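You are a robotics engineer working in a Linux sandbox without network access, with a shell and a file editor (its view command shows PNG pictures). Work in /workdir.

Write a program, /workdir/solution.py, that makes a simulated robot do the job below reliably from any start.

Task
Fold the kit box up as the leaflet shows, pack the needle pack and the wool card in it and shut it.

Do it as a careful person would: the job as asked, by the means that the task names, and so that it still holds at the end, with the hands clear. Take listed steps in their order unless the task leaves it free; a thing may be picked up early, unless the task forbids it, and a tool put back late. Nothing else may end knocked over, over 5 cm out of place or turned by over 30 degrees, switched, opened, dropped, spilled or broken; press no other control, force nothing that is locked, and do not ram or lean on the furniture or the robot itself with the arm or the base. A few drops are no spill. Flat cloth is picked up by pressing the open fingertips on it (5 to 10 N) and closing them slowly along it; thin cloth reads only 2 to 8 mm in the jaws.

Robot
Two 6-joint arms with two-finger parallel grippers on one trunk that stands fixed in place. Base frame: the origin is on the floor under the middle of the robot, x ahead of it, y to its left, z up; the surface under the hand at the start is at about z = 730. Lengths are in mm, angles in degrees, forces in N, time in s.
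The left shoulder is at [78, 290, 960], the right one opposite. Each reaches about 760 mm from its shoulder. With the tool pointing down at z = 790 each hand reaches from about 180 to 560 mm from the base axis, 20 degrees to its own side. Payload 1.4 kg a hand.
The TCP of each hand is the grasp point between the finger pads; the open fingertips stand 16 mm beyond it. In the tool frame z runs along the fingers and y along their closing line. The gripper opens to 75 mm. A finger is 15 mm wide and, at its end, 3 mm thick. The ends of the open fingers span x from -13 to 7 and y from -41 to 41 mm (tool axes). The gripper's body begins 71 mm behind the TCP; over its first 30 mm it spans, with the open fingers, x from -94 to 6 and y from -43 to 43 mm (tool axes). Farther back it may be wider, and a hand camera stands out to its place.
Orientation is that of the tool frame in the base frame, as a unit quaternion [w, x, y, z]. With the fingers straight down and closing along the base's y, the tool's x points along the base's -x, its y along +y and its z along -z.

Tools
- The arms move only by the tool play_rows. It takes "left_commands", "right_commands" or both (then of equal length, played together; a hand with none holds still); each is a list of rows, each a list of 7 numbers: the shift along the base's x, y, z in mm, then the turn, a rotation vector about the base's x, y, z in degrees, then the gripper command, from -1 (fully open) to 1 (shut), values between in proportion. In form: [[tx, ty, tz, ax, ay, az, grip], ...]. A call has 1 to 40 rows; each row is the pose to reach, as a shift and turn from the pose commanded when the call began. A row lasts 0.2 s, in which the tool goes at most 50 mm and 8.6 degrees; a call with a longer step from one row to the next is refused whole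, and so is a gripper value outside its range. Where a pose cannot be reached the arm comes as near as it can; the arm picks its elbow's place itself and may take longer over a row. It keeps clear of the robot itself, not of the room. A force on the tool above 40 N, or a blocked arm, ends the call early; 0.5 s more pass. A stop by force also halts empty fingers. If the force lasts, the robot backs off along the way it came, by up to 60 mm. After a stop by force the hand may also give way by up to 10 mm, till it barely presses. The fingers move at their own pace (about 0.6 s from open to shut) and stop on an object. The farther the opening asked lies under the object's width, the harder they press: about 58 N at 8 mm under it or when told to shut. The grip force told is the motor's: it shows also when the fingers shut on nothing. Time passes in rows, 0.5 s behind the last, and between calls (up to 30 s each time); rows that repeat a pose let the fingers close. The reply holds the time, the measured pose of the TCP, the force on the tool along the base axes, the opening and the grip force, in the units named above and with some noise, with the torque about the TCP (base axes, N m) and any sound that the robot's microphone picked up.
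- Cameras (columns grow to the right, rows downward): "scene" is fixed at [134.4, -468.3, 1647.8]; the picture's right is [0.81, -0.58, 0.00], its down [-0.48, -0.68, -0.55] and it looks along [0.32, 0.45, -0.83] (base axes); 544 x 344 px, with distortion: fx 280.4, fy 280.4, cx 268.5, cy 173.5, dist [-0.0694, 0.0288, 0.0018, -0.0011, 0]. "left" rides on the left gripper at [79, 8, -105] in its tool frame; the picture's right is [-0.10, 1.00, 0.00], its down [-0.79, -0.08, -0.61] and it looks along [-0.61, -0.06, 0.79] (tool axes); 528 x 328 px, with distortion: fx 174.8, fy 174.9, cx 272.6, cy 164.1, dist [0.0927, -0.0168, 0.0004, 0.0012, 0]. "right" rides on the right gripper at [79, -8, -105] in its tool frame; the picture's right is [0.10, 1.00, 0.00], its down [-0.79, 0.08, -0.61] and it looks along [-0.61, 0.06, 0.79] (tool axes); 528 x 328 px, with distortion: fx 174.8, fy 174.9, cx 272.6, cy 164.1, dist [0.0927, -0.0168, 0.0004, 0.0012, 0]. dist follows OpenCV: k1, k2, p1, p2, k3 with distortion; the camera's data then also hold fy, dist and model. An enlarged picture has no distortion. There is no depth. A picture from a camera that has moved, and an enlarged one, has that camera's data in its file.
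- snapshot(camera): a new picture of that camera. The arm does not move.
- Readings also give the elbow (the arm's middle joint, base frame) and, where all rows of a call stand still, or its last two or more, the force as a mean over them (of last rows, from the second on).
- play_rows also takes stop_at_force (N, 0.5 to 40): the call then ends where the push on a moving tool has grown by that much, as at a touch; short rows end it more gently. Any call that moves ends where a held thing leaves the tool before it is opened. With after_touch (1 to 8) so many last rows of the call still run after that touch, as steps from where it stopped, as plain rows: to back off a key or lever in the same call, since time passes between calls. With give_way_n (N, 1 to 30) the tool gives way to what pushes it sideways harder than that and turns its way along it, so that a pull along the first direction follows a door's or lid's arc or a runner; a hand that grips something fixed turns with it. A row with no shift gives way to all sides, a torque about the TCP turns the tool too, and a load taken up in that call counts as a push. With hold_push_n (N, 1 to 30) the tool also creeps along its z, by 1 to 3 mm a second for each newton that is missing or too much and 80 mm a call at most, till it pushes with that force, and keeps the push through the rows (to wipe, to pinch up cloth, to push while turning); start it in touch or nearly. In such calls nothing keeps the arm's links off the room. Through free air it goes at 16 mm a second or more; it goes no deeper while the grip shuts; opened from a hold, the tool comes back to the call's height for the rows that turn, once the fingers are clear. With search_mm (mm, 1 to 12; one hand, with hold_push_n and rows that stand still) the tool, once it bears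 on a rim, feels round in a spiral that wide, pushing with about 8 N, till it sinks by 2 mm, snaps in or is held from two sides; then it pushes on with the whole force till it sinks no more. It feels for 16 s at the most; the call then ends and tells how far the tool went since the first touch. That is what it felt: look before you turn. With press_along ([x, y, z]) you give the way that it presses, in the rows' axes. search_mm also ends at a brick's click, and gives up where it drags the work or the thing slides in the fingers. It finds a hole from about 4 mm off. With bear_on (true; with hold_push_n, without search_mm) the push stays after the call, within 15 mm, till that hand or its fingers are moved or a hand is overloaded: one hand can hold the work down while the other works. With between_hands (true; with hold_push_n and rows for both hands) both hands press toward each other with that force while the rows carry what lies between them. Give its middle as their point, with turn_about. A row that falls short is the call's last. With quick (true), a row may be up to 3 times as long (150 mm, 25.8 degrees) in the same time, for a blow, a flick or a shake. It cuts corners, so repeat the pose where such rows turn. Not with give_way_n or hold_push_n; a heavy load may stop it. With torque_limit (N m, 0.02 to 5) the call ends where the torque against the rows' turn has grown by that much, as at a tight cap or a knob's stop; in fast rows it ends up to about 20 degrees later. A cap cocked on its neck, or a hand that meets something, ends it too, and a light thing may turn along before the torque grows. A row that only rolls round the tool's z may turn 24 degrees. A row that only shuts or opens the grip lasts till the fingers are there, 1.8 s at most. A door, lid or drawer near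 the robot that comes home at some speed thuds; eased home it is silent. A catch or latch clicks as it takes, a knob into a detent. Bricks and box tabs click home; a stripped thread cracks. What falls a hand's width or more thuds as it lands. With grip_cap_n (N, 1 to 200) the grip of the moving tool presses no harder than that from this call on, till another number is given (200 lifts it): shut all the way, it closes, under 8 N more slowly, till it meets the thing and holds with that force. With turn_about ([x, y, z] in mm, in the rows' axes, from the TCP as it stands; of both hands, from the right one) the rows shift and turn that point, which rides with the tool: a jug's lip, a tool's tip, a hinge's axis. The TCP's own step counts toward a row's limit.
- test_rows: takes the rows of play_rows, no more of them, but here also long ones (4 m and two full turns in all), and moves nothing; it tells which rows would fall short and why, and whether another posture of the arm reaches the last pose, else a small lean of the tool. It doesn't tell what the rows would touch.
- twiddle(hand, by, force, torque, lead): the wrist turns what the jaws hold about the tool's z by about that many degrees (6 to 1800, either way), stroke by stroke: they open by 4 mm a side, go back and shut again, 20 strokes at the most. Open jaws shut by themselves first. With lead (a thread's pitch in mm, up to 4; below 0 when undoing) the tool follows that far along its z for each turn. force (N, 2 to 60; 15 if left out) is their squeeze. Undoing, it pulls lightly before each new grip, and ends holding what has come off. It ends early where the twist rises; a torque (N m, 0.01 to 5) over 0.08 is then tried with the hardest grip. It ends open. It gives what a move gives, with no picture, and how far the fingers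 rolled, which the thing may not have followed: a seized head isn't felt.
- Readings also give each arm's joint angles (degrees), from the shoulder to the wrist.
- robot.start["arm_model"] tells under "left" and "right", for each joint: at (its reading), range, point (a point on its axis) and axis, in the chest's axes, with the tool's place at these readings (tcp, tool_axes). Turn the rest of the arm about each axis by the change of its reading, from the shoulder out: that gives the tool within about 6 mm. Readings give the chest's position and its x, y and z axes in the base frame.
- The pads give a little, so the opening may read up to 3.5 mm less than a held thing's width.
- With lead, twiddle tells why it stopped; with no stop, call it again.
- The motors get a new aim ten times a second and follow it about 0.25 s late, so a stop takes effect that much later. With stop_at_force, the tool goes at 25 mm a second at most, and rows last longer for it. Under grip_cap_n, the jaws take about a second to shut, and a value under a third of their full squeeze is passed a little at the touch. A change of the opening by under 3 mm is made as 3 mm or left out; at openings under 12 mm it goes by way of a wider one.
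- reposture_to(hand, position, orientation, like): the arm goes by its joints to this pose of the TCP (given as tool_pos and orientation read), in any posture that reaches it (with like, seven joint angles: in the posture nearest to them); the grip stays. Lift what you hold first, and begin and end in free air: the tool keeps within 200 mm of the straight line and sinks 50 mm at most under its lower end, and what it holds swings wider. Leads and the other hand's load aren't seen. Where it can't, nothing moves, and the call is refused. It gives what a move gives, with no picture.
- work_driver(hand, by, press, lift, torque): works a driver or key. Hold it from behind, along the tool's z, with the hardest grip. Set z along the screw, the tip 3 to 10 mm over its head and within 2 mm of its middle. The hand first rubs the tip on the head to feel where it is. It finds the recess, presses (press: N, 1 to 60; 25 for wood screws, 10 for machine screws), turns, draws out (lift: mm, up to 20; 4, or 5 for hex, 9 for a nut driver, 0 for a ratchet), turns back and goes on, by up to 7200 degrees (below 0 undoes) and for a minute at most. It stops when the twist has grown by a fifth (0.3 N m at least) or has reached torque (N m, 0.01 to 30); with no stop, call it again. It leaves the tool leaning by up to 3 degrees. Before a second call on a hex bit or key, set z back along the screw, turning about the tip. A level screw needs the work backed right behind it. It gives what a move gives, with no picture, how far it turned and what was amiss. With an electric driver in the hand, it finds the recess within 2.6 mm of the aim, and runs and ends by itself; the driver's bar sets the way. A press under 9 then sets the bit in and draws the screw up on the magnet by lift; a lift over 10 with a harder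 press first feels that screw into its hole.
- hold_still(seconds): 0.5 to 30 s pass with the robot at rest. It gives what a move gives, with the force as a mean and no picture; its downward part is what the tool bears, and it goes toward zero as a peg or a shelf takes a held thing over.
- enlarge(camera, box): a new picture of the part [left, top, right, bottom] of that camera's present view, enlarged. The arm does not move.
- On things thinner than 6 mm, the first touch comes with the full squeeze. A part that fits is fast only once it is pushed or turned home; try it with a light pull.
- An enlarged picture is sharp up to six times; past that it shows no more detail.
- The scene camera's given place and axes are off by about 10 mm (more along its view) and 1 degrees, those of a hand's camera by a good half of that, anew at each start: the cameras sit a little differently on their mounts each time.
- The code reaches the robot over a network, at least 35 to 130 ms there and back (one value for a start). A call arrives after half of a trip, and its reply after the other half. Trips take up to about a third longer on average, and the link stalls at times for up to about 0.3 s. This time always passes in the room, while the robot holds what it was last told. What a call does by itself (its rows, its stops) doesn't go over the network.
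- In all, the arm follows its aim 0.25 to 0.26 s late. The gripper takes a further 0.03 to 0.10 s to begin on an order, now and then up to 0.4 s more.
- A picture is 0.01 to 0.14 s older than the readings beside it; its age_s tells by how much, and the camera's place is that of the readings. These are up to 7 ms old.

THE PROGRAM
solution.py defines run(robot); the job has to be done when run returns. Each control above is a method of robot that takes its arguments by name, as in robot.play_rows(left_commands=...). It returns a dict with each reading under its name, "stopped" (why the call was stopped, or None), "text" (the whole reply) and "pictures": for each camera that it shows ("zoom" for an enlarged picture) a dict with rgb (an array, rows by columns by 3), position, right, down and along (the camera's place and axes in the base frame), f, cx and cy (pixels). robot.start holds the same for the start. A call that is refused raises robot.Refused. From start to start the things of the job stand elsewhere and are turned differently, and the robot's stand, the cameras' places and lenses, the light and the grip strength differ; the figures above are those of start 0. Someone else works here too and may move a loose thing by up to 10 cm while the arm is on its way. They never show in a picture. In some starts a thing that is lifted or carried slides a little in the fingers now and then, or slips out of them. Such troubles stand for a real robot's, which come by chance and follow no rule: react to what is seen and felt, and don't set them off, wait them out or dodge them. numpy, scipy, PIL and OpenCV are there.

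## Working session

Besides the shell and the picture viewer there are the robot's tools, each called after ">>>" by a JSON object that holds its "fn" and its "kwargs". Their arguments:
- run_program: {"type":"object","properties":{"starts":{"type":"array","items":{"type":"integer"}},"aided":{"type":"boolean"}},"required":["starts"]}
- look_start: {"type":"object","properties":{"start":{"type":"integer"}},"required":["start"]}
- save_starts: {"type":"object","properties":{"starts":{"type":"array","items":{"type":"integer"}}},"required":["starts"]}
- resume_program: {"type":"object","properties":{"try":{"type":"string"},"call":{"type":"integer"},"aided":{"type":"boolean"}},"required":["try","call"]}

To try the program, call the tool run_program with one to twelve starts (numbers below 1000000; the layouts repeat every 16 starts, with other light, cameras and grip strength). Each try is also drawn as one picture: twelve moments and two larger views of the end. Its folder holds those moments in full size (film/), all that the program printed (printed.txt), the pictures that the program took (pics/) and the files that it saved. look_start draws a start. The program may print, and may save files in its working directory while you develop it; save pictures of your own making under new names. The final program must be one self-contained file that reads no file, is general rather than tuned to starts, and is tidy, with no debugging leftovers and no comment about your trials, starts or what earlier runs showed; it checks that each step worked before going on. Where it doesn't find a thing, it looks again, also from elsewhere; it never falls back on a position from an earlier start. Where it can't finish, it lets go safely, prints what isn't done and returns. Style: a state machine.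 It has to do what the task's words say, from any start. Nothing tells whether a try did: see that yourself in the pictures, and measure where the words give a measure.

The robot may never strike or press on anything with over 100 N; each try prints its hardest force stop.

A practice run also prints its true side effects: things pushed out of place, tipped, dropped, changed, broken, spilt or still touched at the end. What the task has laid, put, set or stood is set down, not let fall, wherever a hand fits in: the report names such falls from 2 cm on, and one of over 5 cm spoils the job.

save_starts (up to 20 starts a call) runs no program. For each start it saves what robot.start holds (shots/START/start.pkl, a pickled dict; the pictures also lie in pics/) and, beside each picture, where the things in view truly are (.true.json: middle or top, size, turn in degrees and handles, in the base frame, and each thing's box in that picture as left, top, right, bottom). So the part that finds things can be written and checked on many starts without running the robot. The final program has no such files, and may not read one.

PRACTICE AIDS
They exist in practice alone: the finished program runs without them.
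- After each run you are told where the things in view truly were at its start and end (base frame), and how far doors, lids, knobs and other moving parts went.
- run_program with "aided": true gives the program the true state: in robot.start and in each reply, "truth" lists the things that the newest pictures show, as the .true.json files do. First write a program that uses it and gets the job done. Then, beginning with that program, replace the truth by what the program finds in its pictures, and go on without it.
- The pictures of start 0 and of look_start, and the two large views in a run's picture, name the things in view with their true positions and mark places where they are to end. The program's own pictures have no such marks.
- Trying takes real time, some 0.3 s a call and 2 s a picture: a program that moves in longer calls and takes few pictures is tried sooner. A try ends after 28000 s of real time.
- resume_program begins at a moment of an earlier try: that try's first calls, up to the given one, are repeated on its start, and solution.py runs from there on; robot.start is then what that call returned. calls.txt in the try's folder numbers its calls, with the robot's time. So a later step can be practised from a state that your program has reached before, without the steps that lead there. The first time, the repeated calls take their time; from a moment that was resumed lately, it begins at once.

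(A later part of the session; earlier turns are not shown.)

```bash
cd /workdir && cat runs/074_start15/log.txt | cut -c1-220
```

```text
resumed /workdir/runs/072_start15/st_1006.0.pkl
== front_wall #500 t=1006.0 real=0 [397, -19] 2.0 t0 lbe=91 lfe=92 ls=87 rbe=92 rfe=91 rs=87
  stroke iw r cam-1 tilt15 roll28 d8 peak33 N23 room48
  see r (394,-21,4) err[-2.9  2.4  0.8] iw=8/6 q0.93/322/2
  stroke iw r cam-1 tilt15 roll28 d8 peak41 N23 room51
  see r (395,-24,4) err[-2.4  1.7  0.9] iw=12/10 q0.93/315/2
  stroke iw r cam-1 tilt15 roll28 d8 peak45 N23 room51
  NOTE stroke/<genexpr>:1301 row 1 (right hand): the force on the tool passed its limit 
  see r (395,-24,4) err[-2.5  1.3  1. ] iw=13/10 q0.92/313/2
  stroke iw r cam-1 tilt15 roll28 d8 peak45 N23 room51
  see r (395,-28,4) err[-2.9  1.9  1. ] iw=16/13 q0.92/313/2
  stroke iw r cam-1 tilt15 roll28 d8 peak48 N23 room51
  see r (395,-31,4) err[-2.8  1.1  1. ] iw=19/17 q0.92/307/2
  NOTE front_wall/pull_front:1380 row 1 (right hand): the force on the tool passed its limit 
  pull_front #586-614
  see r (390,-18,4) err[-4.5  2.9  0.2] fw=40/38 iw=15/19 q0.94/317/2
== wall_top #622 t=1189.0 real=93 [395, -21] 4.0 t0 fw=38 iw=19 lbe=90 lfe=91 ls=86 rbe=91 rfe=90 rs=87
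  bend_wall_top #622-644
  see r (388,-12,4) err[-3.9  4.9  0.3] fw=31/33 iw=6/14 wt=46/37 q0.97/674/3
== inner_wall #652 t=1245.4 real=121 [392, -17] 4.0 t0 fw=33 iw=14 lbe=90 lfe=91 ls=86 rbe=90 rfe=90 rs=87 wt=37
  NOTE lock_front/lift:1034  left hand out of reach, approached as far as the arm can: row 6 (row 6: the arm would meet the other arm; shor
  lock_front #652-682
  NOTE travel/lift:1034  left hand out of reach, approached as far as the arm can: row 2 (row 2: the arm would meet the other arm; shor
  NOTE park/travel:1018 row 4 (left hand): the arm was blocked (arm near the other 
  TROUBLE Trouble('the left hand was stopped on its way') ['inner_wall:1826', 'w:1971', 'look:1076', 'park:1025', 'travel:1019']
  see r (388,93,5) err[-4.1  3.4  0.9] fw=32/35 iw=147/16 q0.92/325/2
  NOTE inner_wall/lock_front:1437 row 4 (right hand): the force on the tool passed its limit 
  lock_front #699-730
  see r (395,138,5) err[-5.9  4.6  0.8] fw=30/41 q0.78/215/2
  TROUBLE Trouble('the box does not show as it should') ['inner_wall:1829', 'w:1971', 'look:1099']
  see r (395,138,5) err[-5.6  5.1  1. ] fw=36/41 iw=-13/16 q0.86/255/2
  lock_front #761-791
  see r (394,139,5) err[-4.9  5.3  0.6] fw=44/52 q0.83/319/2
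  see r (393,137,4) err[-5.8  2.8  0.4] fw=50/52 iw=44/67 wt=47/23 q0.96/574/3
  lock_front #803-834
  see r (391,139,5) err[-5.2  5.3  0.5] fw=42/49 q0.83/308/2
  see r (389,136,4) err[-7.3  1.8  0.3] fw=49/49 iw=45/71 wt=50/27 q0.94/459/3
  lock_front #850-883
  see r (386,137,3) err[-5.2  0.9  0.3] fw=54/52 q0.78/236/2
  see r (384,138,3) err[-6.9  2.5  0.3] fw=50/52 iw=45/72 wt=50/28 q0.95/534/3
  lock_front #899-928
  see r (385,137,3) err[-5.5  1.3  0.2] fw=53/52 q0.81/246/2
  see r (383,139,3) err[-7.   2.5  0.3] fw=50/52 iw=45/72 wt=50/29 q0.94/532/3
  lock_front #942-973
  see r (380,141,3) err[-6.4  3.3  0.9] fw=50/52 q0.80/284/2
  see r (379,140,3) err[-7.2  2.2  0.9] fw=51/52 iw=45/72 wt=50/29 q0.94/544/3
  lock_front #989-1021
  see r (379,136,3) err[-5.5  2.1  0.8] fw=52/51 q0.75/361/3
  see r (379,137,3) err[-6.1  3.1  1. ] fw=48/51 iw=45/72 wt=50/13 q0.94/519/3
END inner_wall #1039 t=1932.0 real=497 [385, 134] 2.0 t0 fw=51 iw=72 lbe=87 lfe=89 ls=88 rbe=90 rfe=87 rs=87 wt=13 ([516.0, 436.0, 739.0], -1.0) ([490.0, -300.0, 740.0], -45.0)
```

View /workdir/runs/074_start15/film.png

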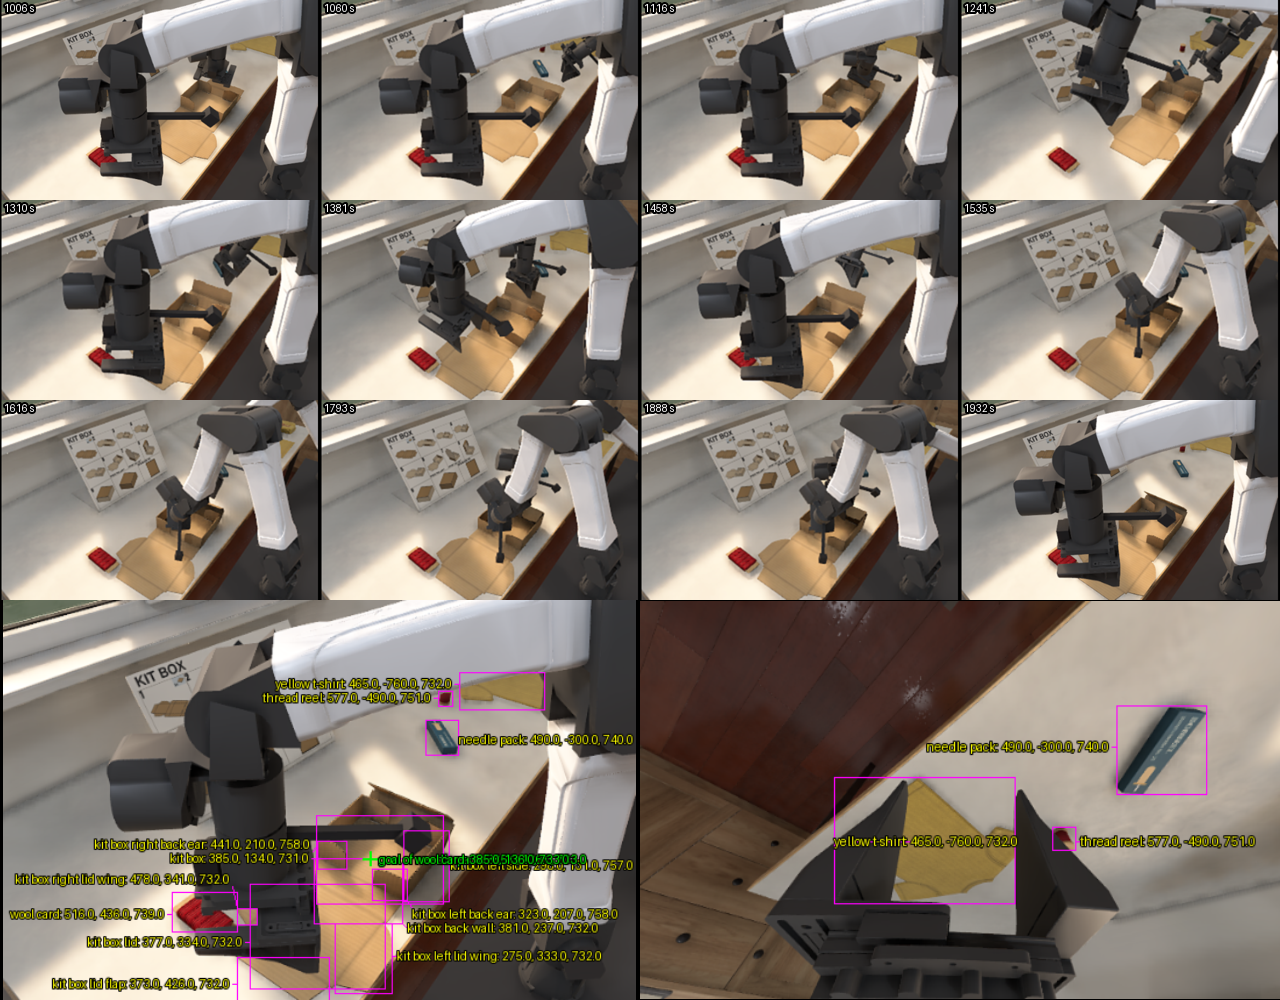

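```bash
cd /workdir && grep -v "settle\|travel" runs/074_start15/calls_log.txt | awk '/#50[0-9] |#51[0-9] |#53[0-9] |#54[0-9] /' | cut -c1-200 | sed 's/lbe=[0-9]* //;s/lfe=[0-9]* //;s/ls=[0-9]* //;s/rbe=[0-9]* //;s/rfe=[0-9]* //;s/rs=[0-9]*//' | head -40; echo; grep -v "settle" runs/074_start15/calls_log.txt | awk '/#58[6-9] |#59[0-9] |#6[0-9][0-9] /' | cut -c1-230 | sed 's/lbe=[0-9]* //;s/lfe=[0-9]* //;s/ls=[0-9]* //;s/rbe=[0-9]* //;s/rfe=[0-9]* //;s/rs=[0-9]*//;s/  */ /g' | head -100
```

```text
== front_wall #500 t=1006.0 real=0 [397, -19] 2.0 t0 
   #507 front_wall/stroke:1298 r[ -22.2 -161.4    0.7] m[ 2.2 -0.   0.5] w70.0 | [397, -19] 2.0 t0 
   #508 stroke/<genexpr>:1301 r[ -24.3 -163.    -1.5] m[4.3 1.6 2.7] w69.6 | [397, -19] 2.0 t0 
   #509 stroke/<genexpr>:1301 r[ -24.7 -160.4   -2. ] m[4.7 5.5 3.6] w58.7 | [397, -23] 3.0 t0 
   #510 stroke/<genexpr>:1301 r[ -24.5 -131.9   -0.8] m[4.5 5.4 4.3] w56.1 | [397, -23] 3.0 t0 iw=7  wt=7
   #511 stroke/<genexpr>:1301 r[ -24.6 -133.    -1.2] m[4.6 6.5 5.3] w50.5 | [397, -23] 3.0 t0 iw=16  wt=12
   #512 stroke/<genexpr>:1301 r[ -24.4 -132.6   -1.6] m[4.4 6.1 6. ] w50.2 | [397, -23] 3.0 t0 iw=24  wt=11
   #513 front_wall/stroke:1302 r[ -24.4 -132.6   -1.5] m[4.4 6.1 5.9] w50.2 | [397, -23] 3.0 t0 iw=24  wt=10
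   #514 front_wall/stroke:1303 r[ -23.8 -134.4    0.9] m[3.8 7.9 3.5] w74.2 | [397, -23] 3.0 t0 iw=6 
   #515 front_wall/stroke:1304 r[ -23.  -134.7    2.6] m[3.  8.2 1.8] w74.9 | [397, -23] 3.0 t0 iw=6 
   #516 front_wall/stroke:1305 r[ -20.9 -125.7   56.2] m[ 0.9 -0.8  3. ] w74.9 | [397, -23] 3.0 t0 iw=6 
   #530 front_wall/stroke:1302 r[ -25.1 -130.7   -1.4] m[5.1 4.2 5.8] w50.5 | [397, -26] 3.0 t0 iw=31  wt=8
   #531 front_wall/stroke:1303 r[ -24.  -133.1    0.8] m[4.  6.6 3.7] w74.2 | [397, -26] 3.0 t0 iw=10 
   #532 front_wall/stroke:1304 r[ -23.  -133.7    2.5] m[3.  7.2 1.9] w74.9 | [397, -26] 3.0 t0 iw=10 
   #533 front_wall/stroke:1305 r[ -20.7 -126.8   57.3] m[0.7 0.3 2. ] w74.9 | [397, -26] 3.0 t0 iw=10 
   #542 front_wall/stroke:1298 r[ -25.1 -162.8    0.6] m[5.1 1.9 0.6] w69.0 | [397, -26] 3.0 t0 iw=10 
   #543 stroke/<genexpr>:1301 r[ -26.4 -165.    -1.4] m[6.4 4.  2.6] w68.6 | [397, -26] 3.0 t0 iw=10 
   #544 stroke/<genexpr>:1301 r[ -24.4 -163.9    0.4] m[4.4 9.4 1.1] w65.7 | [397, -27] 3.0 t0 iw=10 
   #545 front_wall/stroke:1305 r[ -21.2 -129.    55.8] m[1.2 2.5 3.4] w74.9 | [397, -25] 3.0 t0 iw=10 

 #587 pull_front/travel:1018 r[ -24.3 -182.9 54.9] m[4.3 1. 4. ] w30.0 | [398, -32] 3.0 t0 iw=17 
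 #588 press/travel:1018 l[19.3 40.2 75.7] m[-1.1 1.8 -1.5] w0.0 r[ -24.8 -183. 54.6] m[4.8 1. 4.3] w30.0 | [398, -32] 3.0 t0 iw=17 
 #589 press/travel:1018 l[14. 42.1 10.1] m[1. 2.9 0.9] w0.0 r[ -24.9 -183. 54.5] m[4.9 1. 4.4] w30.0 | [398, -32] 3.0 t0 iw=17 
 #594 hold/press:1211 l[ 6.6 46.7 -2.5] m[ 8.4 -1.7 5.5] w0.0 r[ -25.3 -183. 54.2] m[5.3 1.1 4.7] w30.0 | [399, -33] 3.0 t0 iw=17 
 #595 approach/travel:1018 l[ 6.1 46.3 -2.7] m[ 8.9 -1.3 5.7] w0.0 r[ -24.7 -183.3 20.3] m[4.7 1.3 4. ] w30.0 | [399, -33] 3.0 t0 iw=17 
 #600 front_wall/pull_front:1378 l[ 6. 46.3 -2.8] m[ 9. -1.3 5.8] w0.0 r[ -16.9 -171.1 11.2] m[-3.1 4.3 -4.2] w30.0 | [399, -33] 3.0 t0 iw=17 
 #605 front_wall/pull_front:1380 l[14.8 40.5 6.2] m[ 0.2 4.5 -3.2] w0.0 r[ -17.9 -168. 10.6] m[-2.1 1.2 -3.5] w25.1 | [399, -33] 3.0 t0 iw=17 
 #606 front_wall/pull_front:1384 l[11.8 43.5 3.4] m[ 3.2 1.5 -0.4] w0.0 r[ -20.1 -151.2 30.1] m[ 0.1 -4.7 -4.1] w2.0 | [396, -25] 3.0 t0 iw=35 wt=8
 #607 front_wall/pull_front:1387 l[12.2 43.2 3.7] m[ 2.8 1.8 -0.7] w0.0 r[ -19. -118.3 30.5] m[-1. -8.4 -0. ] w2.0 | [394, -21] 4.0 t1 fw=21 iw=32 wt=9
 #608 front_wall/pull_front:1387 l[12.5 43.3 4. ] m[ 2.5 1.7 -1. ] w0.0 r[-19.7 -96.7 54.2] m[-0.3 -8.8 -2.5] w2.0 | [394, -21] 3.0 t1 fw=52 iw=23 wt=5
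 #609 front_wall/pull_front:1387 l[12.8 44.2 3.5] m[ 2.2 0.8 -0.5] w0.0 r[-18.2 -55. 59.2] m[ -1.8 -21.5 0.3] w2.0 | [394, 4] 4.0 t0 fw=72 iw=21 wt=4
 #610 front_wall/pull_front:1388 l[12.8 44.3 3.4] m[ 2.2 0.7 -0.4] w0.0 r[-18.4 -54.1 59.4] m[ -1.6 -22.4 0.1] w2.0 | [394, 4] 4.0 t0 fw=72 iw=21 wt=4
 #611 front_wall/pull_front:1389 l[11.1 42.2 3.8] m[ 3.9 2.8 -0.8] w0.0 r[ -17.9 -107.3 46.9] m[-2.1 -4.5 0.6] w2.0 | [395, -23] 4.0 t0 fw=46 iw=27 wt=5
 #612 pull_front/let_go:1039 l[11. 42.3 3.7] m[ 4. 2.7 -0.7] w0.0 r[ -18. -108.3 46.4] m[-2. -3.5 1.1] w36.0 | [395, -21] 4.0 t0 fw=40 iw=19 
 #613 pull_front/let_go:1040 l[11. 42.4 3.6] m[ 4. 2.6 -0.6] w0.0 r[ -19.4 -118.5 91. ] m[-0.6 -2.1 0.6] w36.0 | [395, -21] 4.0 t0 fw=38 iw=19 
 #614 pull_front/lift:1034 l[ 91.3 -33. 135.3] m[-76.3 78. -62.3] w0.0 r[ -19.6 -118.6 91. ] m[-0.4 -2. 0.6] w36.0 | [395, -21] 4.0 t0 fw=38 iw=19 
 #615 park/travel:1018 r[ -19.2 -118.6 91.4] m[-0.8 -2. 0.2] w36.0 | [395, -21] 4.0 t0 fw=38 iw=19 
 #616 park/travel:1018 r[ -19. -118.8 91.5] m[-1. -1.8 0.1] w36.0 | [395, -21] 4.0 t0 fw=38 iw=19 
 #617 travel/lift:1034 r[ -18.5 -119.7 122.4] m[-1.5 -0.9 -0.8] w36.0 | [395, -21] 4.0 t0 fw=38 iw=19 
 #618 look/travel:1018 r[ 21.2 -128.2 121.3] m[3. 0.5 0.9] w74.9 | [395, -21] 4.0 t0 fw=38 iw=19 
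 #620 look/travel:1018 r[-58.7 -62.4 104.7] m[1.1 2.1 2.2] w74.9 | [395, -21] 4.0 t0 fw=38 iw=19 
 #621 look/travel:1018 r[-58.7 -62.4 104.7] m[1.2 2.1 2.2] w74.9 | [395, -21] 4.0 t0 fw=38 iw=19 
== wall_top #622 t=1189.0 real=93 [395, -21] 4.0 t0 fw=38 iw=19 
 #623 bend_wall_top/travel:1018 r[ -5.6 -155. 96.1] m[0.6 0.6 2.4] w27.7 | [395, -21] 4.0 t0 fw=38 iw=19 
 #624 press/travel:1018 l[71.3 95.9 78.3] m[-71.3 74.1 -67.3] w0.0 r[ -6. -155.1 95.6] m[1. 0.7 2.8] w27.7 | [395, -21] 4.0 t0 fw=38 iw=19 
 #629 hold/press:1211 l[ 46.6 127.3 34.9] m[-46.6 42.7 -31.9] w0.0 r[ -5.8 -155.1 95.4] m[0.8 0.7 3. ] w27.7 | [395, -21] 4.0 t0 fw=38 iw=19 
 #630 approach/travel:1018 l[ 46.4 127.4 34.7] m[-46.4 42.6 -31.7] w0.0 r[ -5.8 -155.3 85.1] m[0.8 0.9 2.6] w27.7 | [395, -21] 4.0 t0 fw=38 iw=19 
 #632 wall_top/bend_wall_top:1409 l[ 46.2 127.5 34.5] m[-46.2 42.5 -31.5] w0.0 r[ -6.5 -115.4 33.8] m[ 1.5 -0. 0.7] w27.7 | [395, -21] 4.0 t0 fw=38 iw=19 
 #636 wall_top/bend_wall_top:1411 l[ 46.1 127.6 34.2] m[-46.1 42.4 -31.2] w0.0 r[ -2.3 -114.9 34.6] m[-2.7 -0.5 -0.1] w2.6 | [394, -17] 4.0 t0 fw=39 iw=11 wt=6
 #637 wall_top/bend_wall_top:1413 l[ 46. 127.6 34.1] m[-46. 42.4 -31.1] w0.0 r[ -3.1 -115.2 35.2] m[-1.9 -0.2 -0.7] w3.0 | [394, -17] 4.0 t0 fw=40 iw=14 wt=24
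 #638 wall_top/bend_wall_top:1413 l[ 45.9 127.7 34.1] m[-45.9 42.3 -31.1] w0.0 r[ -3.7 -114.4 34.7] m[-1.3 -1. -0.2] w3.0 | [394, -17] 4.0 t0 fw=38 iw=16 wt=46
 #639 wall_top/bend_wall_top:1413 l[ 45.8 127.8 34. ] m[-45.8 42.2 -31. ] w0.0 r[ -4.3 -114.2 33. ] m[-0.7 -1.2 1.5] w3.0 | [394, -17] 4.0 t0 fw=36 iw=16 wt=69
 #640 wall_top/bend_wall_top:1414 l[ 45.7 127.8 33.8] m[-45.7 42.2 -30.8] w0.0 r[ -4.3 -113.9 33. ] m[-0.7 -1.5 1.5] w3.0 | [394, -17] 4.0 t0 fw=36 iw=15 wt=70
 #641 wall_top/bend_wall_top:1415 l[ 45.6 127.9 33.7] m[-45.6 42.1 -30.7] w0.0 r[ -5.8 -115.8 31.7] m[0.8 0.4 2.8] w2.6 | [392, -17] 4.0 t0 fw=33 iw=9 wt=50
 #642 bend_wall_top/let_go:1039 l[ 45.5 128. 33.4] m[-45.5 42. -30.4] w0.0 r[ -5.7 -115.3 32.7] m[ 0.7 -0.1 1.8] w25.7 | [392, -17] 4.0 t0 fw=33 iw=14 wt=37
 #643 bend_wall_top/let_go:1040 l[ 45.5 128.2 33.3] m[-45.5 41.8 -30.3] w0.0 r[ -24.2 -111.8 95.4] m[ 2.4 -2.1 1.9] w25.7 | [392, -17] 4.0 t0 fw=33 iw=14 wt=37
 #644 bend_wall_top/lift:1034 l[ 70.8 112.4 92.2] m[-70.8 57.6 -49.2] w0.0 r[ -24.4 -111.5 95.4] m[ 2.5 -2.4 1.8] w25.7 | [392, -17] 4.0 t0 fw=33 iw=14 wt=37
 #645 park/travel:1018 r[ -23.8 -111.1 95.9] m[ 2. -2.8 1.4] w25.7 | [392, -17] 4.0 t0 fw=33 iw=14 wt=37
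 #646 look/travel:1018 r[ -9.6 -97.3 127. ] m[1.9 0.9 2. ] w74.9 | [392, -17] 4.0 t0 fw=33 iw=14 wt=37
 #647 look/travel:1018 r[ -1.8 -82.6 132.9] m[2.4 1.6 1.4] w74.9 | [392, -17] 4.0 t0 fw=33 iw=14 wt=37
 #649 look/travel:1018 r[-50.1 -92.1 117.7] m[0.8 2.6 5.3] w74.9 | [392, -17] 4.0 t0 fw=33 iw=14 wt=37
 #651 look/travel:1018 r[ -4.5 -82.2 132.8] m[2.4 0.1 0.8] w74.9 | [392, -17] 4.0 t0 fw=33 iw=14 wt=37
== inner_wall #652 t=1245.4 real=121 [392, -17] 4.0 t0 fw=33 iw=14 wt=37
 #653 lock_front/travel:1018 r[ -20.7 -141.3 94.9] m[ 0.7 -0.2 2.6] w45.5 | [392, -17] 4.0 t0 fw=33 iw=14 wt=37
 #654 press/travel:1018 l[ 87.7 -33.1 118.9] m[-69.4 80.2 -71.4] w0.0 r[ -21.1 -141.5 94.6] m[ 1.1 -0. 3. ] w45.5 | [392, -17] 4.0 t0 fw=33 iw=14 wt=37
 #655 press/travel:1018 l[ 86.2 -33.3 82.7] m[-71.2 83.3 -71.7] w0.0 r[ -21.1 -141.5 94.5] m[ 1.1 -0. 3.1] w45.5 | [392, -17] 4.0 t0 fw=33 iw=14 wt=37
 #660 hold/press:1211 l[-6.5 61.1 4.2] m[ 21.5 -11.1 -1.2] w0.0 r[ -21.4 -141.7 94.6] m[1.4 0.2 2.9] w45.5 | [386, -17] 4.0 t0 fw=33 iw=14 wt=37
 #661 approach/travel:1018 l[-6.4 61.5 4. ] m[ 21.4 -11.5 -1. ] w0.0 r[ -22. -142.1 58.8] m[2. 0.5 3.6] w45.5 | [386, -17] 4.0 t0 fw=33 iw=14 wt=37
 #663 inner_wall/lock_front:1435 l[-6.6 61.6 3.9] m[ 21.6 -11.6 -0.9] w0.0 r[ -19.6 -126.7 64. ] m[-0.4 0.1 -1.6] w45.5 | [386, -15] 4.0 t0 fw=34 iw=15 wt=37
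 #664 inner_wall/lock_front:1435 l[-8.9 62.6 3.6] m[ 23.9 -12.6 -0.6] w0.0 r[-20.8 -81.7 78.4] m[ 0.8 -0.1 0.3] w45.5 | [383, 8] 3.0 t0 fw=47 iw=19 wt=40
 #665 inner_wall/lock_front:1435 l[-8.8 62.1 3.7] m[ 23.8 -12.1 -0.7] w0.0 r[-22.8 -62.5 73.1] m[2.8 1.1 2.1] w45.5 | [382, 32] 3.0 t0 fw=44 iw=19 wt=40
 #666 inner_wall/lock_front:1435 l[-9.6 62.6 3.5] m[ 24.6 -12.6 -0.5] w0.0 r[-23.6 -51.7 58.4] m[3.6 5.7 7.5] w45.5 | [381, 44] 2.0 t0 fw=45 iw=20 wt=40
 #667 inner_wall/lock_front:1435 l[-10.1 62.3 3.7] m[ 25.1 -12.3 -0.7] w0.0 r[-23.2 -52.8 45.8] m[ 3.2 9.1 10.8] w45.5 | [381, 50] 2.0 t0 fw=41 iw=19 wt=38
 #668 inner_wall/lock_front:1435 l[-12.8 66.3 3.2] m[ 27.8 -16.3 -0.2] w0.0 r[-24.6 -55.2 31.7] m[ 4.6 10.6 13.4] w45.5 | [380, 53] 2.0 t0 fw=38 iw=19 wt=37
 #669 inner_wall/lock_front:1435 l[-15.6 74.4 3.2] m[ 30.6 -24.4 -0.2] w0.0 r[-24.9 -59.4 28.8] m[4.9 7.2 3.2] w45.2 | [380, 53] 2.0 t0 fw=38 iw=19 wt=37
 #670 inner_wall/lock_front:1437 l[-3.7 45.5 13.6] m[ 18.7 4.5 -10.6] w0.0 r[-19.1 -59.1 36.5] m[ -0.9 -18.9 -4.5] w50.2 | [381, 87] 2.0 t0 fw=39 iw=19 wt=37
 #671 inner_wall/lock_front:1437 l[-3.7 45.4 13.7] m[ 18.7 4.6 -10.7] w0.0 r[-16.7 -53. 36.5] m[ -3.3 -25. -6.5] w47.2 | [382, 99] 2.0 t0 fw=37 iw=19 wt=38
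 #672 inner_wall/lock_front:1437 l[-3.4 44.5 14. ] m[ 18.4 5.5 -11. ] w0.0 r[-15.3 -53.6 27.3] m[ -4.7 -24.4 -3.3] w43.2 | [382, 101] 2.0 t0 fw=37 iw=19 wt=38
 #673 inner_wall/lock_front:1437 l[-4. 45.2 13.7] m[ 19. 4.8 -10.7] w0.0 r[-16.4 -57.6 18.5] m[ -3.6 -20.4 -1.5] w36.3 | [382, 101] 3.0 t0 fw=38 iw=19 wt=37
 #674 inner_wall/lock_front:1437 l[-5.9 49. 11.4] m[20.9 1. -8.4] w0.0 r[-19.5 -62.1 11.8] m[ -0.5 -15.9 0.2] w29.0 | [382, 101] 3.0 t0 fw=38 iw=19 wt=37
 #675 inner_wall/lock_front:1438 l[-6. 49.1 11.3] m[21. 0.9 -8.3] w0.0 r[-19.1 -65.9 11.2] m[ -0.9 -12.1 -0.2] w21.1 | [382, 101] 3.0 t0 fw=38 iw=19 wt=37
 #676 inner_wall/lock_front:1439 l[-8.6 53.9 8.5] m[23.6 -3.9 -5.5] w0.0 r[-18.6 -70.7 12.8] m[-1.4 -7.3 -1.8] w0.0 | [382, 101] 3.0 t0 fw=38 iw=19 wt=37
 #677 inner_wall/lock_front:1440 l[-8.5 54.2 8.5] m[23.5 -4.2 -5.5] w0.0 r[-18.7 -72.5 8. ] m[-1.3 -5.5 1. ] w0.0 | [382, 101] 3.0 t0 fw=38 iw=19 wt=37
 #678 inner_wall/lock_front:1441 l[-8.5 54.2 8.5] m[23.5 -4.2 -5.5] w0.0 r[-18.7 -72.5 8. ] m[-1.3 -5.5 1. ] w0.0 | [382, 101] 3.0 t0 fw=38 iw=19 wt=37
 #679 inner_wall/lock_front:1442 l[-12.3 60.6 4.9] m[ 27.3 -10.6 -1.9] w0.0 r[-25.4 -79.9 10.1] m[5.4 1.9 0.9] w30.0 | [382, 101] 3.0 t0 fw=38 iw=19 wt=37
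 #680 lock_front/let_go:1039 l[-12.3 60.6 4.9] m[ 27.3 -10.6 -1.9] w0.0 r[-25.3 -79.9 10.2] m[5.3 1.9 0.8] w30.0 | [382, 101] 3.0 t0 fw=38 iw=19 wt=37
 #681 lock_front/let_go:1040 l[-12.3 60.7 4.9] m[ 27.3 -10.7 -1.9] w0.0 r[-20. -77.8 77.9] m[-0. -0.2 -1.9] w30.0 | [382, 101] 3.0 t0 fw=38 iw=19 wt=37
 #682 lock_front/lift:1034 l[ 80.9 -18. 105. ] m[-65.9 68. -32. ] w0.0 r[-19.8 -77.8 78. ] m[-0.2 -0.2 -2. ] w30.0 | [392, 90] 4.0 t0 fw=35 iw=16 wt=34
 #683 travel/lift:1034 l[ 72.6 -10. 121.7] m[ 0.3 -0.3 26.4] w0.0 r[-19.8 -77.6 78.1] m[-0.2 -0.4 -2.1] w30.0 | [392, 90] 4.0 t0 fw=35 iw=16 wt=34
 #684 park/travel:1018 l[ 91. -11.4 119.5] m[-163.9 507.2 95.5] w74.9 r[-23.2 -84.9 78.9] m[ 3.2 6.9 -2.9] w30.0 | [392, 90] 4.0 t0 fw=35 iw=16 wt=34
 #685 travel/lift:1034 l[ 77.7 -0.1 146.5] m[ 2.7 -2.1 10.7] w74.9 r[-23. -84.9 78.9] m[ 3. 6.9 -2.9] w30.0 | [392, 90] 4.0 t0 fw=35 iw=16 wt=34
 #686 park/travel:1018 r[-21.6 -84.5 78.5] m[ 1.6 6.5 -2.5] w30.0 | [392, 90] 4.0 t0 fw=35 iw=16 wt=34
 #687 park/travel:1018 r[-21.6 -84.5 78.5] m[ 1.6 6.5 -2.5] w30.0 | [392, 90] 4.0 t0 fw=35 iw=16 wt=34
 #688 park/travel:1018 | [392, 90] 4.0 t0 fw=35 iw=16 wt=34
 #689 look/travel:1018 r[-48.6 -54.6 109.2] m[7.8 6.2 9.1] w74.9 | [392, 90] 4.0 t0 fw=35 iw=16 wt=34
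 #691 look/travel:1018 r[ -0.9 9.7 113.8] m[ 8.2 7.2 11.9] w74.9 | [392, 90] 4.0 t0 fw=35 iw=16 wt=34
 #693 look/travel:1018 r[ 2.2 4.7 114.6] m[10.1 8.8 11.9] w74.9 | [392, 90] 4.0 t0 fw=35 iw=16 wt=34
 #695 look/travel:1018 r[-61.3 20. 94.2] m[ 7.4 8.4 12.7] w74.9 | [392, 90] 4.0 t0 fw=35 iw=16 wt=34
 #696 look/travel:1018 r[-61.3 20. 94.2] m[ 7.4 8.4 12.7] w74.9 | [392, 90] 4.0 t0 fw=35 iw=16 wt=34
 #698 look/travel:1018 r[ -3.1 3.4 117.8] m[7.2 7.6 8.7] w74.9 | [392, 90] 4.0 t0 fw=35 iw=16 wt=34
```

```bash
cd /workdir && ls dev old old/src1; grep -n "def \|^class" dev/e20*.py | head -40; wc -l dev/e2[01]*.py dev/e33*
```

```text
dev:
common.py
e1.py
e10.py
e11.py
e12.py
e13.py
e14.py
e15.py
e16.py
e17.py
e18.py
e19.py
e2.py
e20.py
e21.py
e22.py
e23.py
e24.py
e25.py
e26.py
e27.py
e28.py
e29.py
e3.py
e30.py
e31.py
e32.py
e33.py
e34.py
e35.py
e36.py
e37.py
e38.py
e39.py
e4.py
e40.py
e41.py
e42.py
e5.py
e6.py
e7.py
e8.py
e9.py
kin.py
lib0.py
model0.py
plan.py
vt.py
x1.py
x2.py
x3.py

old:
e42_solution.py
src1

old/src1:
a_geom.py
b_arm.py
c_box.py
d_see.py
dev.py
e_ops.py
1:def run(robot):
  16 dev/e20.py
  29 dev/e21.py
  30 dev/e33.py
  75 total
```

```bash
cd /workdir && grep -v "settle" runs/074_start15/calls_log.txt | awk '/#5[2-8][0-9] /' | grep -v "travel" | cut -c1-230 | sed 's/lbe=[0-9]* //;s/lfe=[0-9]* //;s/ls=[0-9]* //;s/rbe=[0-9]* //;s/rfe=[0-9]* //;s/rs=[0-9]*//;s/  */ /g' | head -60; grep "#60[0-5]" runs/074_start15/calls_log.txt | cut -c1-200
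```

```text
 #524 front_wall/stroke:1298 r[ -23.3 -163.8 0.5] m[3.3 2.6 0.7] w69.0 | [397, -23] 3.0 t0 iw=6 
 #525 stroke/<genexpr>:1301 r[ -26. -166.3 -2.2] m[6. 5.1 3.4] w68.6 | [397, -23] 3.0 t0 iw=6 
 #526 stroke/<genexpr>:1301 r[ -26. -161.7 -2.4] m[6. 6.9 3.9] w55.1 | [397, -26] 3.0 t0 iw=6 
 #527 stroke/<genexpr>:1301 r[ -25.7 -132.6 -1.5] m[5.7 6.1 5. ] w51.2 | [397, -26] 3.0 t0 iw=17 
 #528 stroke/<genexpr>:1301 r[ -25.1 -130.9 -1.5] m[5.1 4.4 5.6] w50.8 | [397, -26] 3.0 t0 iw=25 wt=7
 #529 stroke/<genexpr>:1301 r[ -25.1 -130.8 -1.5] m[5.1 4.3 5.9] w50.5 | [397, -26] 3.0 t0 iw=31 wt=8
 #530 front_wall/stroke:1302 r[ -25.1 -130.7 -1.4] m[5.1 4.2 5.8] w50.5 | [397, -26] 3.0 t0 iw=31 wt=8
 #531 front_wall/stroke:1303 r[ -24. -133.1 0.8] m[4. 6.6 3.7] w74.2 | [397, -26] 3.0 t0 iw=10 
 #532 front_wall/stroke:1304 r[ -23. -133.7 2.5] m[3. 7.2 1.9] w74.9 | [397, -26] 3.0 t0 iw=10 
 #533 front_wall/stroke:1305 r[ -20.7 -126.8 57.3] m[0.7 0.3 2. ] w74.9 | [397, -26] 3.0 t0 iw=10 
 #542 front_wall/stroke:1298 r[ -25.1 -162.8 0.6] m[5.1 1.9 0.6] w69.0 | [397, -26] 3.0 t0 iw=10 
 #543 stroke/<genexpr>:1301 r[ -26.4 -165. -1.4] m[6.4 4. 2.6] w68.6 | [397, -26] 3.0 t0 iw=10 
 #544 stroke/<genexpr>:1301 r[ -24.4 -163.9 0.4] m[4.4 9.4 1.1] w65.7 | [397, -27] 3.0 t0 iw=10 
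 #545 front_wall/stroke:1305 r[ -21.2 -129. 55.8] m[1.2 2.5 3.4] w74.9 | [397, -25] 3.0 t0 iw=10 
 #554 front_wall/stroke:1298 r[ -19.6 -162.4 0.8] m[-0.4 1.5 0.4] w68.6 | [397, -25] 3.0 t0 iw=10 
 #555 stroke/<genexpr>:1301 r[ -22.1 -165.3 -1.8] m[2.1 4.4 3. ] w68.6 | [397, -25] 3.0 t0 iw=10 
 #556 stroke/<genexpr>:1301 r[ -21.8 -162.5 -1.9] m[1.8 8.1 3.4] w60.4 | [398, -29] 3.0 t0 iw=10 
 #557 stroke/<genexpr>:1301 r[ -22.2 -132.2 -1.3] m[2.2 5.7 4.8] w52.5 | [398, -30] 3.0 t0 iw=19 wt=3
 #558 stroke/<genexpr>:1301 r[ -21.6 -131.5 -1.5] m[1.6 5. 5.6] w49.8 | [398, -30] 3.0 t0 iw=29 wt=6
 #559 stroke/<genexpr>:1301 r[ -21.7 -131.6 -1.5] m[1.7 5.1 5.9] w49.5 | [398, -30] 3.0 t0 iw=35 wt=6
 #560 front_wall/stroke:1302 r[ -21.6 -131.6 -1.4] m[1.6 5.1 5.8] w49.5 | [398, -30] 3.0 t0 iw=36 wt=6
 #561 front_wall/stroke:1303 r[ -20.9 -133.1 0.7] m[0.9 6.6 3.7] w73.9 | [398, -30] 3.0 t0 iw=13 
 #562 front_wall/stroke:1304 r[ -20.1 -134.2 2.4] m[0.1 7.7 2. ] w74.2 | [398, -30] 3.0 t0 iw=13 
 #563 front_wall/stroke:1305 r[ -19. -127.3 59.3] m[-1. 0.8 -0. ] w74.6 | [398, -30] 3.0 t0 iw=13 
 #573 front_wall/stroke:1298 r[ -21.2 -160.8 1. ] m[1.2 0.1 0.2] w68.3 | [398, -30] 3.0 t0 iw=13 
 #574 stroke/<genexpr>:1301 r[ -24.4 -163.4 -1.7] m[4.4 2.8 2.9] w68.3 | [398, -30] 3.0 t0 iw=13 
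 #575 stroke/<genexpr>:1301 r[ -23.1 -160.9 -1.8] m[3.1 6.7 3.4] w54.8 | [398, -32] 3.0 t0 iw=13 
 #576 stroke/<genexpr>:1301 r[ -23.5 -132. -1.3] m[3.5 5.5 4.8] w50.2 | [398, -33] 3.0 t0 iw=25 
 #577 stroke/<genexpr>:1301 r[ -23.7 -130.1 -1.4] m[3.7 3.6 5.5] w49.5 | [398, -33] 3.0 t0 iw=34 wt=6
 #578 stroke/<genexpr>:1301 r[ -23.7 -130. -1.5] m[3.7 3.5 5.9] w48.8 | [398, -33] 3.0 t0 iw=41 wt=6
 #579 front_wall/stroke:1302 r[ -23.7 -129.9 -1.5] m[3.7 3.4 5.9] w48.8 | [398, -33] 3.0 t0 iw=41 wt=6
 #580 front_wall/stroke:1303 r[ -22.6 -131.8 0.8] m[2.6 5.3 3.6] w74.2 | [398, -33] 3.0 t0 iw=17 
 #581 front_wall/stroke:1304 r[ -22. -131.8 2.7] m[2. 5.3 1.7] w74.9 | [398, -33] 3.0 t0 iw=17 
 #582 front_wall/stroke:1305 r[ -19.1 -124.5 59.9] m[-0.9 -2. -0.6] w74.9 | [398, -32] 3.0 t0 iw=17 
   #600 front_wall/pull_front:1378 l[ 6.  46.3 -2.8] m[ 9.  -1.3  5.8] w0.0 r[ -16.9 -171.1   11.2] m[-3.1  4.3 -4.2] w30.0 | [399, -33] 3.0 t0 iw=17 lbe=91 lfe=92 ls=87 rbe=91 rfe=91 rs=87
   #601 pull_front/settle:414 l[ 6.  46.3 -2.8] m[ 9.  -1.3  5.8] w0.0 r[ -17.  -170.5   11.1] m[-3.   3.7 -4.1] w30.0 | [399, -33] 3.0 t0 iw=17 lbe=91 lfe=92 ls=87 rbe=91 rfe=91 rs=87
   #602 pull_front/settle:414 l[ 5.9 46.1 -2.8] m[ 9.1 -1.1  5.8] w0.0 r[ -16.8 -168.5   11.1] m[-3.2  1.7 -4.1] w30.0 | [399, -33] 3.0 t0 iw=17 lbe=91 lfe=92 ls=87 rbe=91 rfe=91 rs=87
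   #603 pull_front/settle:414 l[ 5.9 46.1 -2.8] m[ 9.1 -1.1  5.8] w0.0 r[ -17.1 -168.4   10.7] m[-2.9  1.6 -3.7] w30.0 | [399, -33] 3.0 t0 iw=17 lbe=91 lfe=92 ls=87 rbe=91 rfe=91 rs=87
   #604 pull_front/settle:414 l[ 5.9 46.1 -2.8] m[ 9.1 -1.1  5.8] w0.0 r[ -17.1 -167.9   10.5] m[-2.9  1.1 -3.5] w29.7 | [399, -33] 3.0 t0 iw=17 lbe=91 lfe=92 ls=87 rbe=91 rfe=91 rs=87
   #605 front_wall/pull_front:1380 l[14.8 40.5  6.2] m[ 0.2  4.5 -3.2] w0.0 r[ -17.9 -168.    10.6] m[-2.1  1.2 -3.5] w25.1 | [399, -33] 3.0 t0 iw=17 lbe=91 lfe=92 ls=87 rbe=91 rfe=91 rs=87
```

```bash
cd /workdir && cat dev/e20.py dev/e21.py; echo ------; cat dev/e33.py; grep -n "def pull\|def lift_stroke\|def roll_stroke\|def stroke" -A32 old/src1/e_ops.py | head -150
```

```text
def run(robot):
    b=Hands(robot);box=again(b,'030_start15/s0');h='left';o='right'
    names=('right side','left side');sh=25*box.back
    ways=[b.sweep_way(box.flap(n,sh),box.back,140) for n in names];log([b.arms[h].room(w) for w in ways])
    b.travel(h,ways[0][0].but(40*Z),TABLE+80)
    b.press(o,b.best_hold(o,[box.place(0,-150,3)],ways[0]+ways[1]),12)
    for n in names:
        box=true_box(b,box);f=box.flap(n,sh);way=b.sweep_way(f,box.back,140)
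        b.travel(h,way[0].but(10*f.out),TABLE+70);b.settle(h,within=2)
        for i in(0,5,10): b.move(h,*way[i:i+5],stride=10);rep(b,h,'sweep')
        last=b.sweep_way(f,box.back,148)[-1]
        for F in(12,18,24):
            b.move(h,last.but(force=-F*(Z+.22*f.out)));b.wait(3);rep(b,h,f'press {F}')
        b.move(h,*[w.but(force=w.force*.6) for w in way[:4:-1]],way[4].but(12*f.out,force=(0,0,0)),stride=15);b.lift(h,40);log('free',tstr(b.reply))
    b.lift(o,60);save_state(b,'sides')
    zoomat(b,box.place(0,0,30),150,'z0')
def run(robot):
    b=Hands(robot);box=again(b,'037_start15/sides')
    for h,end,v in(('left','back',-140),('right','front',190)):
        box=true_box(b,box);names=[f'{s} {end} ear' for s in('left','right')]
        ways=[b.ear_way(h,box,n) for n in names];log([(b.arms[h].room(w),w[0].width) for w in ways])
        b.travel(h,ways[0][0].but(50*Z),TABLE+80)
        b.press(other(h),b.best_hold(other(h),[box.place(0,v,3)],ways[0]+ways[1]),10)
        for n in names:
            box=true_box(b,box);b.fold_ear(h,b.ear_way(h,box,n),5)
        b.lift(other(h),80)
    save_state(b,'ears')
    h='right';o='left';sh=-20*box.away;side=-box.away
    for r in(33,36):
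        box=true_box(b,box);f=box.flap('inner wall',sh);ok=b.prise(h,f,side,0,max(f.angle,0),r);log(ok,tstr(b.reply))
        if MOCK: box.angles['inner wall']=20
    box=true_box(b,box);f=box.flap('inner wall',sh);s=f.angle+30;way=b.pull_way(box,sh,20,s)
    b.press(o,b.best_hold(o,[box.place(x,45,3) for x in(-15,0,15)],way),15)
    d=b.seize(h,f,side,0,f.angle,s,20);way=b.pull_way(box,sh,d,s)
    for i in(0,4,8): b.move(h,*way[i:i+4],stride=12);rep(b,h,'pull')
    b.wait(4);b.move(h,*[w.but(force=w.force*k) for w,k in zip(way[10:5:-1],(.7,.5,.3,.1,0))]);rep(b,h,'eased')
    b.let_go(h,36);b.press(o,b.best_hold(o,[box.place(0,170,3)],way),15);save_state(b,'pulled')
    if MOCK: box=box.but({'front wall':50,'inner wall':20})
    box=true_box(b,box);carry,squeeze=b.roll_over(box,sh)
    b.travel(h,carry[0].but(-15*box.back));b.settle(h,within=2)
    b.move(h,*carry,stride=10);rep(b,h,'carry')
    for i in range(5):
        b.move(h,squeeze[i],stride=5,swing=4,grip_cap_n=20);rep(b,h,f'squeeze{i}')
    b.grip(h,0);rep(b,h,'shut');b.grip(h,0,cap=200);rep(b,h,'hard');save_state(b,'squeezed')
    zoomat(b,box.place(0,-60,30),100,'z0')
------
def run(robot):
    b=Hands(robot);box=again(b,'038_start15/pulled')
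    h='right';o='left';sh=-5*box.away;side=-box.away
    if MOCK: box=box.but({'front wall':50,'inner wall':20})
    fw,iw=box.angles['front wall'],box.angles['inner wall'];f=box.flap('front wall',sh);s=fw+.87*iw
    def deep(slope,w=0,d=1,F=0): return Aim(f.at(fw,51),astride(f,90-slope,15,side),w,TIP-d*Z,F*-Z)
    b.travel(h,deep(s,28).but(66*f.radial(s)));b.settle(h,within=2)
    b.move(h,deep(s,28),stride=15);b.settle(h,within=1.2);b.grip(h,0,cap=40);rep(b,h,'deep')
    for a in(90,110,130):
        b.move(h,deep(a,F=4));rep(b,h,f'twist{a}')
    b.wait(2);snap(b,'right','c0');b.move(h,deep(100,F=1));b.let_go(h,26,65);save_state(b,'topped')
    sh=-20*box.away;box=true_box(b,box)
    if MOCK: box=box.but({'wall top':40,'inner wall':10})
    rest,wt,iw=[box.angles[n] for n in('front wall','wall top','inner wall')];way=[]
    for front,t,i,push in((rest,wt,iw,0),(65,wt+3,iw+2,1),(78,wt+8,iw+4,2),(88,wt+15,iw+8,2.5),(88,wt+25,iw+15,3),(88,82,iw+25,3.5),(88,92,50,4)):
        f=box.but({'front wall':front,'wall top':t,'inner wall':i}).flap('inner wall',sh)
        R=astride(f,40,0,side);way.append(Aim(f.at(f.angle,28)-1.5*f.normal(f.angle),R,46,fingertip(R,box.back,48),push*f.normal(f.angle)))
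    f=box.flap('front wall',sh)
    def cup(z,w,lean,push,down):
        R=astride(f,lean,0,side);return Aim(f.at(90,z-1.5)-1.5*box.back,R,w,fingertip(R,-box.back,w),force=push*box.back-down*Z)
    b.lift(o,80);b.press(o,b.best_hold(o,[box.place(x,50,3) for x in(-15,0,15)],way+[cup(12,20,0,0,0)]),16)
    b.travel(h,way[0].but(-15*box.back));b.settle(h,within=2)
    for i,w in enumerate(way):
        b.work(h,w)
        if i>2: rep(b,h,'carry')
    save_state(b,'carried');snap(b,'right','c1')
    for z,w,lean,H in((32,50,28,4.5),(30,47,15,4.5),(24,43,4,4),(17,37,0,3),(12,29,0,2)): b.work(h,cup(z,w,lean,H,1.5),grip_cap_n=25);rep(b,h,'squeeze')
    b.work(h,cup(11,20,0,2,0));b.work(h,cup(11,10,0,1,0).but(width=0),grip_cap_n=200);rep(b,h,'58N')
    b.work(h,cup(9,10,0,1,3).but(width=0),grip_cap_n=5);b.wait(1);rep(b,h,'5N')
    b.work(h,cup(11,10,0,0,0).but(width=30),grip_cap_n=200);b.let_go(h,30,65);b.lift(o,80);save_state(b,'locked');log(tstr(b.reply))
192:    def pull_way(self, box, shift, depth, slope):
193-        """Holding the inner wall, draw the front wall up against the ears."""
194-        way, start = [], box.angles["front wall"]
195-        for t in np.linspace(0, 1, 13)[1:]:
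196-            angle = start + (90 - start) * t
197-            folded = box.but({"front wall": angle})
198-            inner = folded.flap("inner wall", shift)
199-            R = astride(inner, (90 - slope) * (1 - t) - 10 * t, 0, -box.away)
200-            wall = folded.flap("front wall")
201-            way.append(Aim(inner.point, R, 0, TIP + (inner.length - depth) * Z,
202-                           (0.5 + 4.3 * t) * wall.normal(angle) - 3.5 * (1 - t) * wall.radial(angle)))
203-        return way
204-
205-    def roll_over(self, box, shift):
206-        """The ways that cup the hinge and carry it over the ears, and that squeeze the inner wall home."""
207-        rest, slope = box.angles["front wall"], box.flap("inner wall").angle
208-        inward, way = box.back, []
209-
210-        def touches(front, total, low, high):
211-            folded = box.but({"front wall": front, "wall top": 10, "inner wall": total - front - 10})
212-            wall, inner = folded.flap("front wall", shift), folded.flap("inner wall", shift)
213-            return (wall.at(front, low) - CARD / 2 * wall.normal(front),
214-                    inner.at(total, high) - CARD / 2 * inner.normal(total), inner)
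215-
216-        for t in np.linspace(0, 1, 7):
217-            total = slope + (152 - slope) * t
218-            _, touch, inner = touches(rest + (60 - rest) * t, total, 0, 28 + 3 * t)
219-            R = astride(inner, 45, 0, -box.away)
220-            way.append(Aim(touch, R, 42, fingertip(R, inward, 44), 1.8 * t * inner.normal(total)))
221-        for front, push in ((68, 2), (76, 3.3), (84, 4.5)):
222-            touch, _, inner = touches(front, 165, 36, 0)
223-            way.append(Aim(touch, R, 42, fingertip(R, -inward, 42), push * inward - 1.5 * Z))
224-        squeeze = []
```

```bash
cd /workdir && grep -n "def seize" -A24 old/src1/e_ops.py; grep -n "def prise" -A45 old/src1/e_ops.py; cat runs/038_start15/log.txt runs/038_start15/printed.txt 2>/dev/null | cut -c1-220 | grep -i -n "prise\|seize\|pull\|eased\|True\|False" | head -40
```

```text
120:    def seize(self, hand, crease, side, tilt, start, slope, depth=22):
121-        """Take a flap by its faces, which turns it to the slope of the fingers. Gives how deep it is held."""
122-        arm = self.arms[hand]
123-        edge = crease.at(start, crease.length) - CARD / 2 * crease.normal(start)
124-        along, across = crease.radial(slope), crease.normal(slope)
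125-        reach = (edge - crease.point) @ along
126-        overlap = min(max(depth - crease.length + reach, 15), (edge[2] - TABLE - 2) / sind(slope))
127-        half = overlap * np.tan(np.radians(slope - start)) / 2
128-        first = self.along_flap(crease, side, tilt, slope, depth).but(
129-            place=edge - overlap * along + half * across, width=2 * abs(half) + 22)
130-        self.travel(hand, first.but((overlap + 8) * along), edge[2] + 15)
131-        self.settle(hand, within=2)
132-        self.move(hand, first, stride=12)
133-        self.settle(hand, within=1.2)
134-        self.grip(hand, 0, cap=20)
135-        rep(self, hand, 'closed')
136-        depth = overlap
137-        if arm.width < 5:
138-            depth = crease.length - (arm.place(first.point)[2] - crease.point[2]) / sind(slope)
139-            depth = np.clip(depth, overlap - 4, overlap + 12)
140-        self.move(hand, self.along_flap(crease, side, tilt, slope, depth), stride=10, grip_cap_n=200)
141-        rep(self, hand, f'seized {depth:.0f}')
142-        return depth
143-
144-    def twist(self, hand, crease, side, tilt, depth, start, end, force=2):
94:    def prise(self, hand, crease, side, tilt, start, roll, wait=1):
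95-        """Pinch a low flap between its edge and its crease, and roll it up. True if it came along."""
96-        arm = self.arms[hand]
97-        inward, corner = -crease.out, vec(6 * np.sign(tilt), 0, 0)
98-        span = crease.length * cosd(start) + 6
99-        R = astride(crease, 3, tilt, side)
100-        inner = Aim(crease.point + 8 * inward + CARD / 2 * Z, R, span + 10, fingertip(R, inward, span + 10) + corner)
101-        self.travel(hand, inner.but(6 * Z), TABLE + 25 + crease.length * sind(start))
102-        self.settle(hand, within=1.2)
103-        self.move(hand, inner.but(-3 * Z), inner.but(force=-2 * Z), stride=6)
104-        self.move(hand, arm.aim.about(TIP + corner).but(width=span, force=-2 * Z), grip_cap_n=16)
105-        pivot = arm.aim.about(fingertip(R, inward, span - 4) + corner).but(force=-24 * Z)
106-        self.move(hand, pivot.about(TIP + corner))
107-        before = self.grip(hand, 0)
108-        self.move(hand, pivot.but(R=astride(crease, -roll, tilt, side), width=0))
109-        self.take(self.robot.hold_still(seconds=wait))
110-        rep(self, hand, f'rolled from {before}')
111-        held = arm.width > before - 10
112-        self.move(hand, arm.aim.but(force=-3 * Z), arm.aim.but(6 * Z, force=(0, 0, 0), width=OPEN))
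113-        self.move(hand, inner.but(45 * Z, width=OPEN))
114-        return held
115-
116-    def along_flap(self, crease, side, tilt, angle, depth, width=0, force=(0, 0, 0)):
117-        return Aim(crease.at(angle, crease.length - depth), astride(crease, 90 - angle, tilt, side), width,
118-                   TIP + vec(6 * np.sign(tilt), 0, 0), force)
119-
120-    def seize(self, hand, crease, side, tilt, start, slope, depth=22):
121-        """Take a flap by its faces, which turns it to the slope of the fingers. Gives how deep it is held."""
122-        arm = self.arms[hand]
123-        edge = crease.at(start, crease.length) - CARD / 2 * crease.normal(start)
124-        along, across = crease.radial(slope), crease.normal(slope)
125-        reach = (edge - crease.point) @ along
126-        overlap = min(max(depth - crease.length + reach, 15), (edge[2] - TABLE - 2) / sind(slope))
127-        half = overlap * np.tan(np.radians(slope - start)) / 2
128-        first = self.along_flap(crease, side, tilt, slope, depth).but(
129-            place=edge - overlap * along + half * across, width=2 * abs(half) + 22)
130-        self.travel(hand, first.but((overlap + 8) * along), edge[2] + 15)
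131-        self.settle(hand, within=2)
132-        self.move(hand, first, stride=12)
133-        self.settle(hand, within=1.2)
134-        self.grip(hand, 0, cap=20)
135-        rep(self, hand, 'closed')
136-        depth = overlap
137-        if arm.width < 5:
138-            depth = crease.length - (arm.place(first.point)[2] - crease.point[2]) / sind(slope)
139-            depth = np.clip(depth, overlap - 4, overlap + 12)
19:True [378, 15, 731] 1.0 t0 iw=14.5 lbe=83.4 lfe=83.6 rbe=83.7 rfe=84.6
21:True [379, 25, 732] 3.0 t0 iw=25.0 lbe=83.4 lfe=83.6 rbe=83.7 rfe=84.6
24:seized 20 r at [ -20.4 -151.3   27.9] miss [ 0.4  1.3 -3.7] [-0.2  0.   0.3] F [ 0.9 -3.7  1.8] w 2.3 | [378, 25, 731] 3.0 t0 iw=46.4 lbe=83.4 lfe=83.6 ls=86.3 rbe=83.7 rfe=84.5 rs=91.8 wt=7.7
25:pull r at [ -20.8 -126.7   29.7] miss [0.8 0.7 0.7] [-0.3  0.3  0.3] F [-1.3 -3.5 -2.2] w 2.3 | [378, 26, 731] 2.0 t0 fw=23.7 iw=38.3 lbe=83.4 lfe=83.6 ls=86.3 rbe=83.7 rfe=85.0 rs=90.4 wt=7.9
26:pull r at [ -20.8 -102.    54.8] miss [ 0.8 -2.8 -3.1] [-0.9  0.4  0.3] F [-1.5 -4.4 -0.7] w 2.3 | [378, 26, 731] 2.0 t0 fw=59.3 iw=23.2 lbe=83.4 lfe=85.4 ls=85.9 rbe=83.7 rfe=87.3 rs=89.1
27:pull r at [-20.8 -70.6  62.7] miss [ 0.8 -5.2 -3.2] [-1.5  0.7  0.2] F [-0.2 -6.1  0.3] w 2.3 | [378, 26, 731] 2.0 t0 fw=90.5 iw=10.8 lbe=83.3 lfe=90.2 ls=85.9 rbe=83.7 rfe=90.1 rs=89.1
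28:eased r at [ -20.4 -111.    49.4] miss [ 0.4 -0.2 -1.9] [-0.2  0.9  0.1] F [0.3 0.6 0.5] w 2.3 | [377, 27, 731] 2.0 t0 fw=49.4 iw=29.5 lbe=83.3 lfe=84.9 ls=85.9 rbe=83.7 rfe=86.4 rs=89.1
31:STATE pulled t 504.0
```

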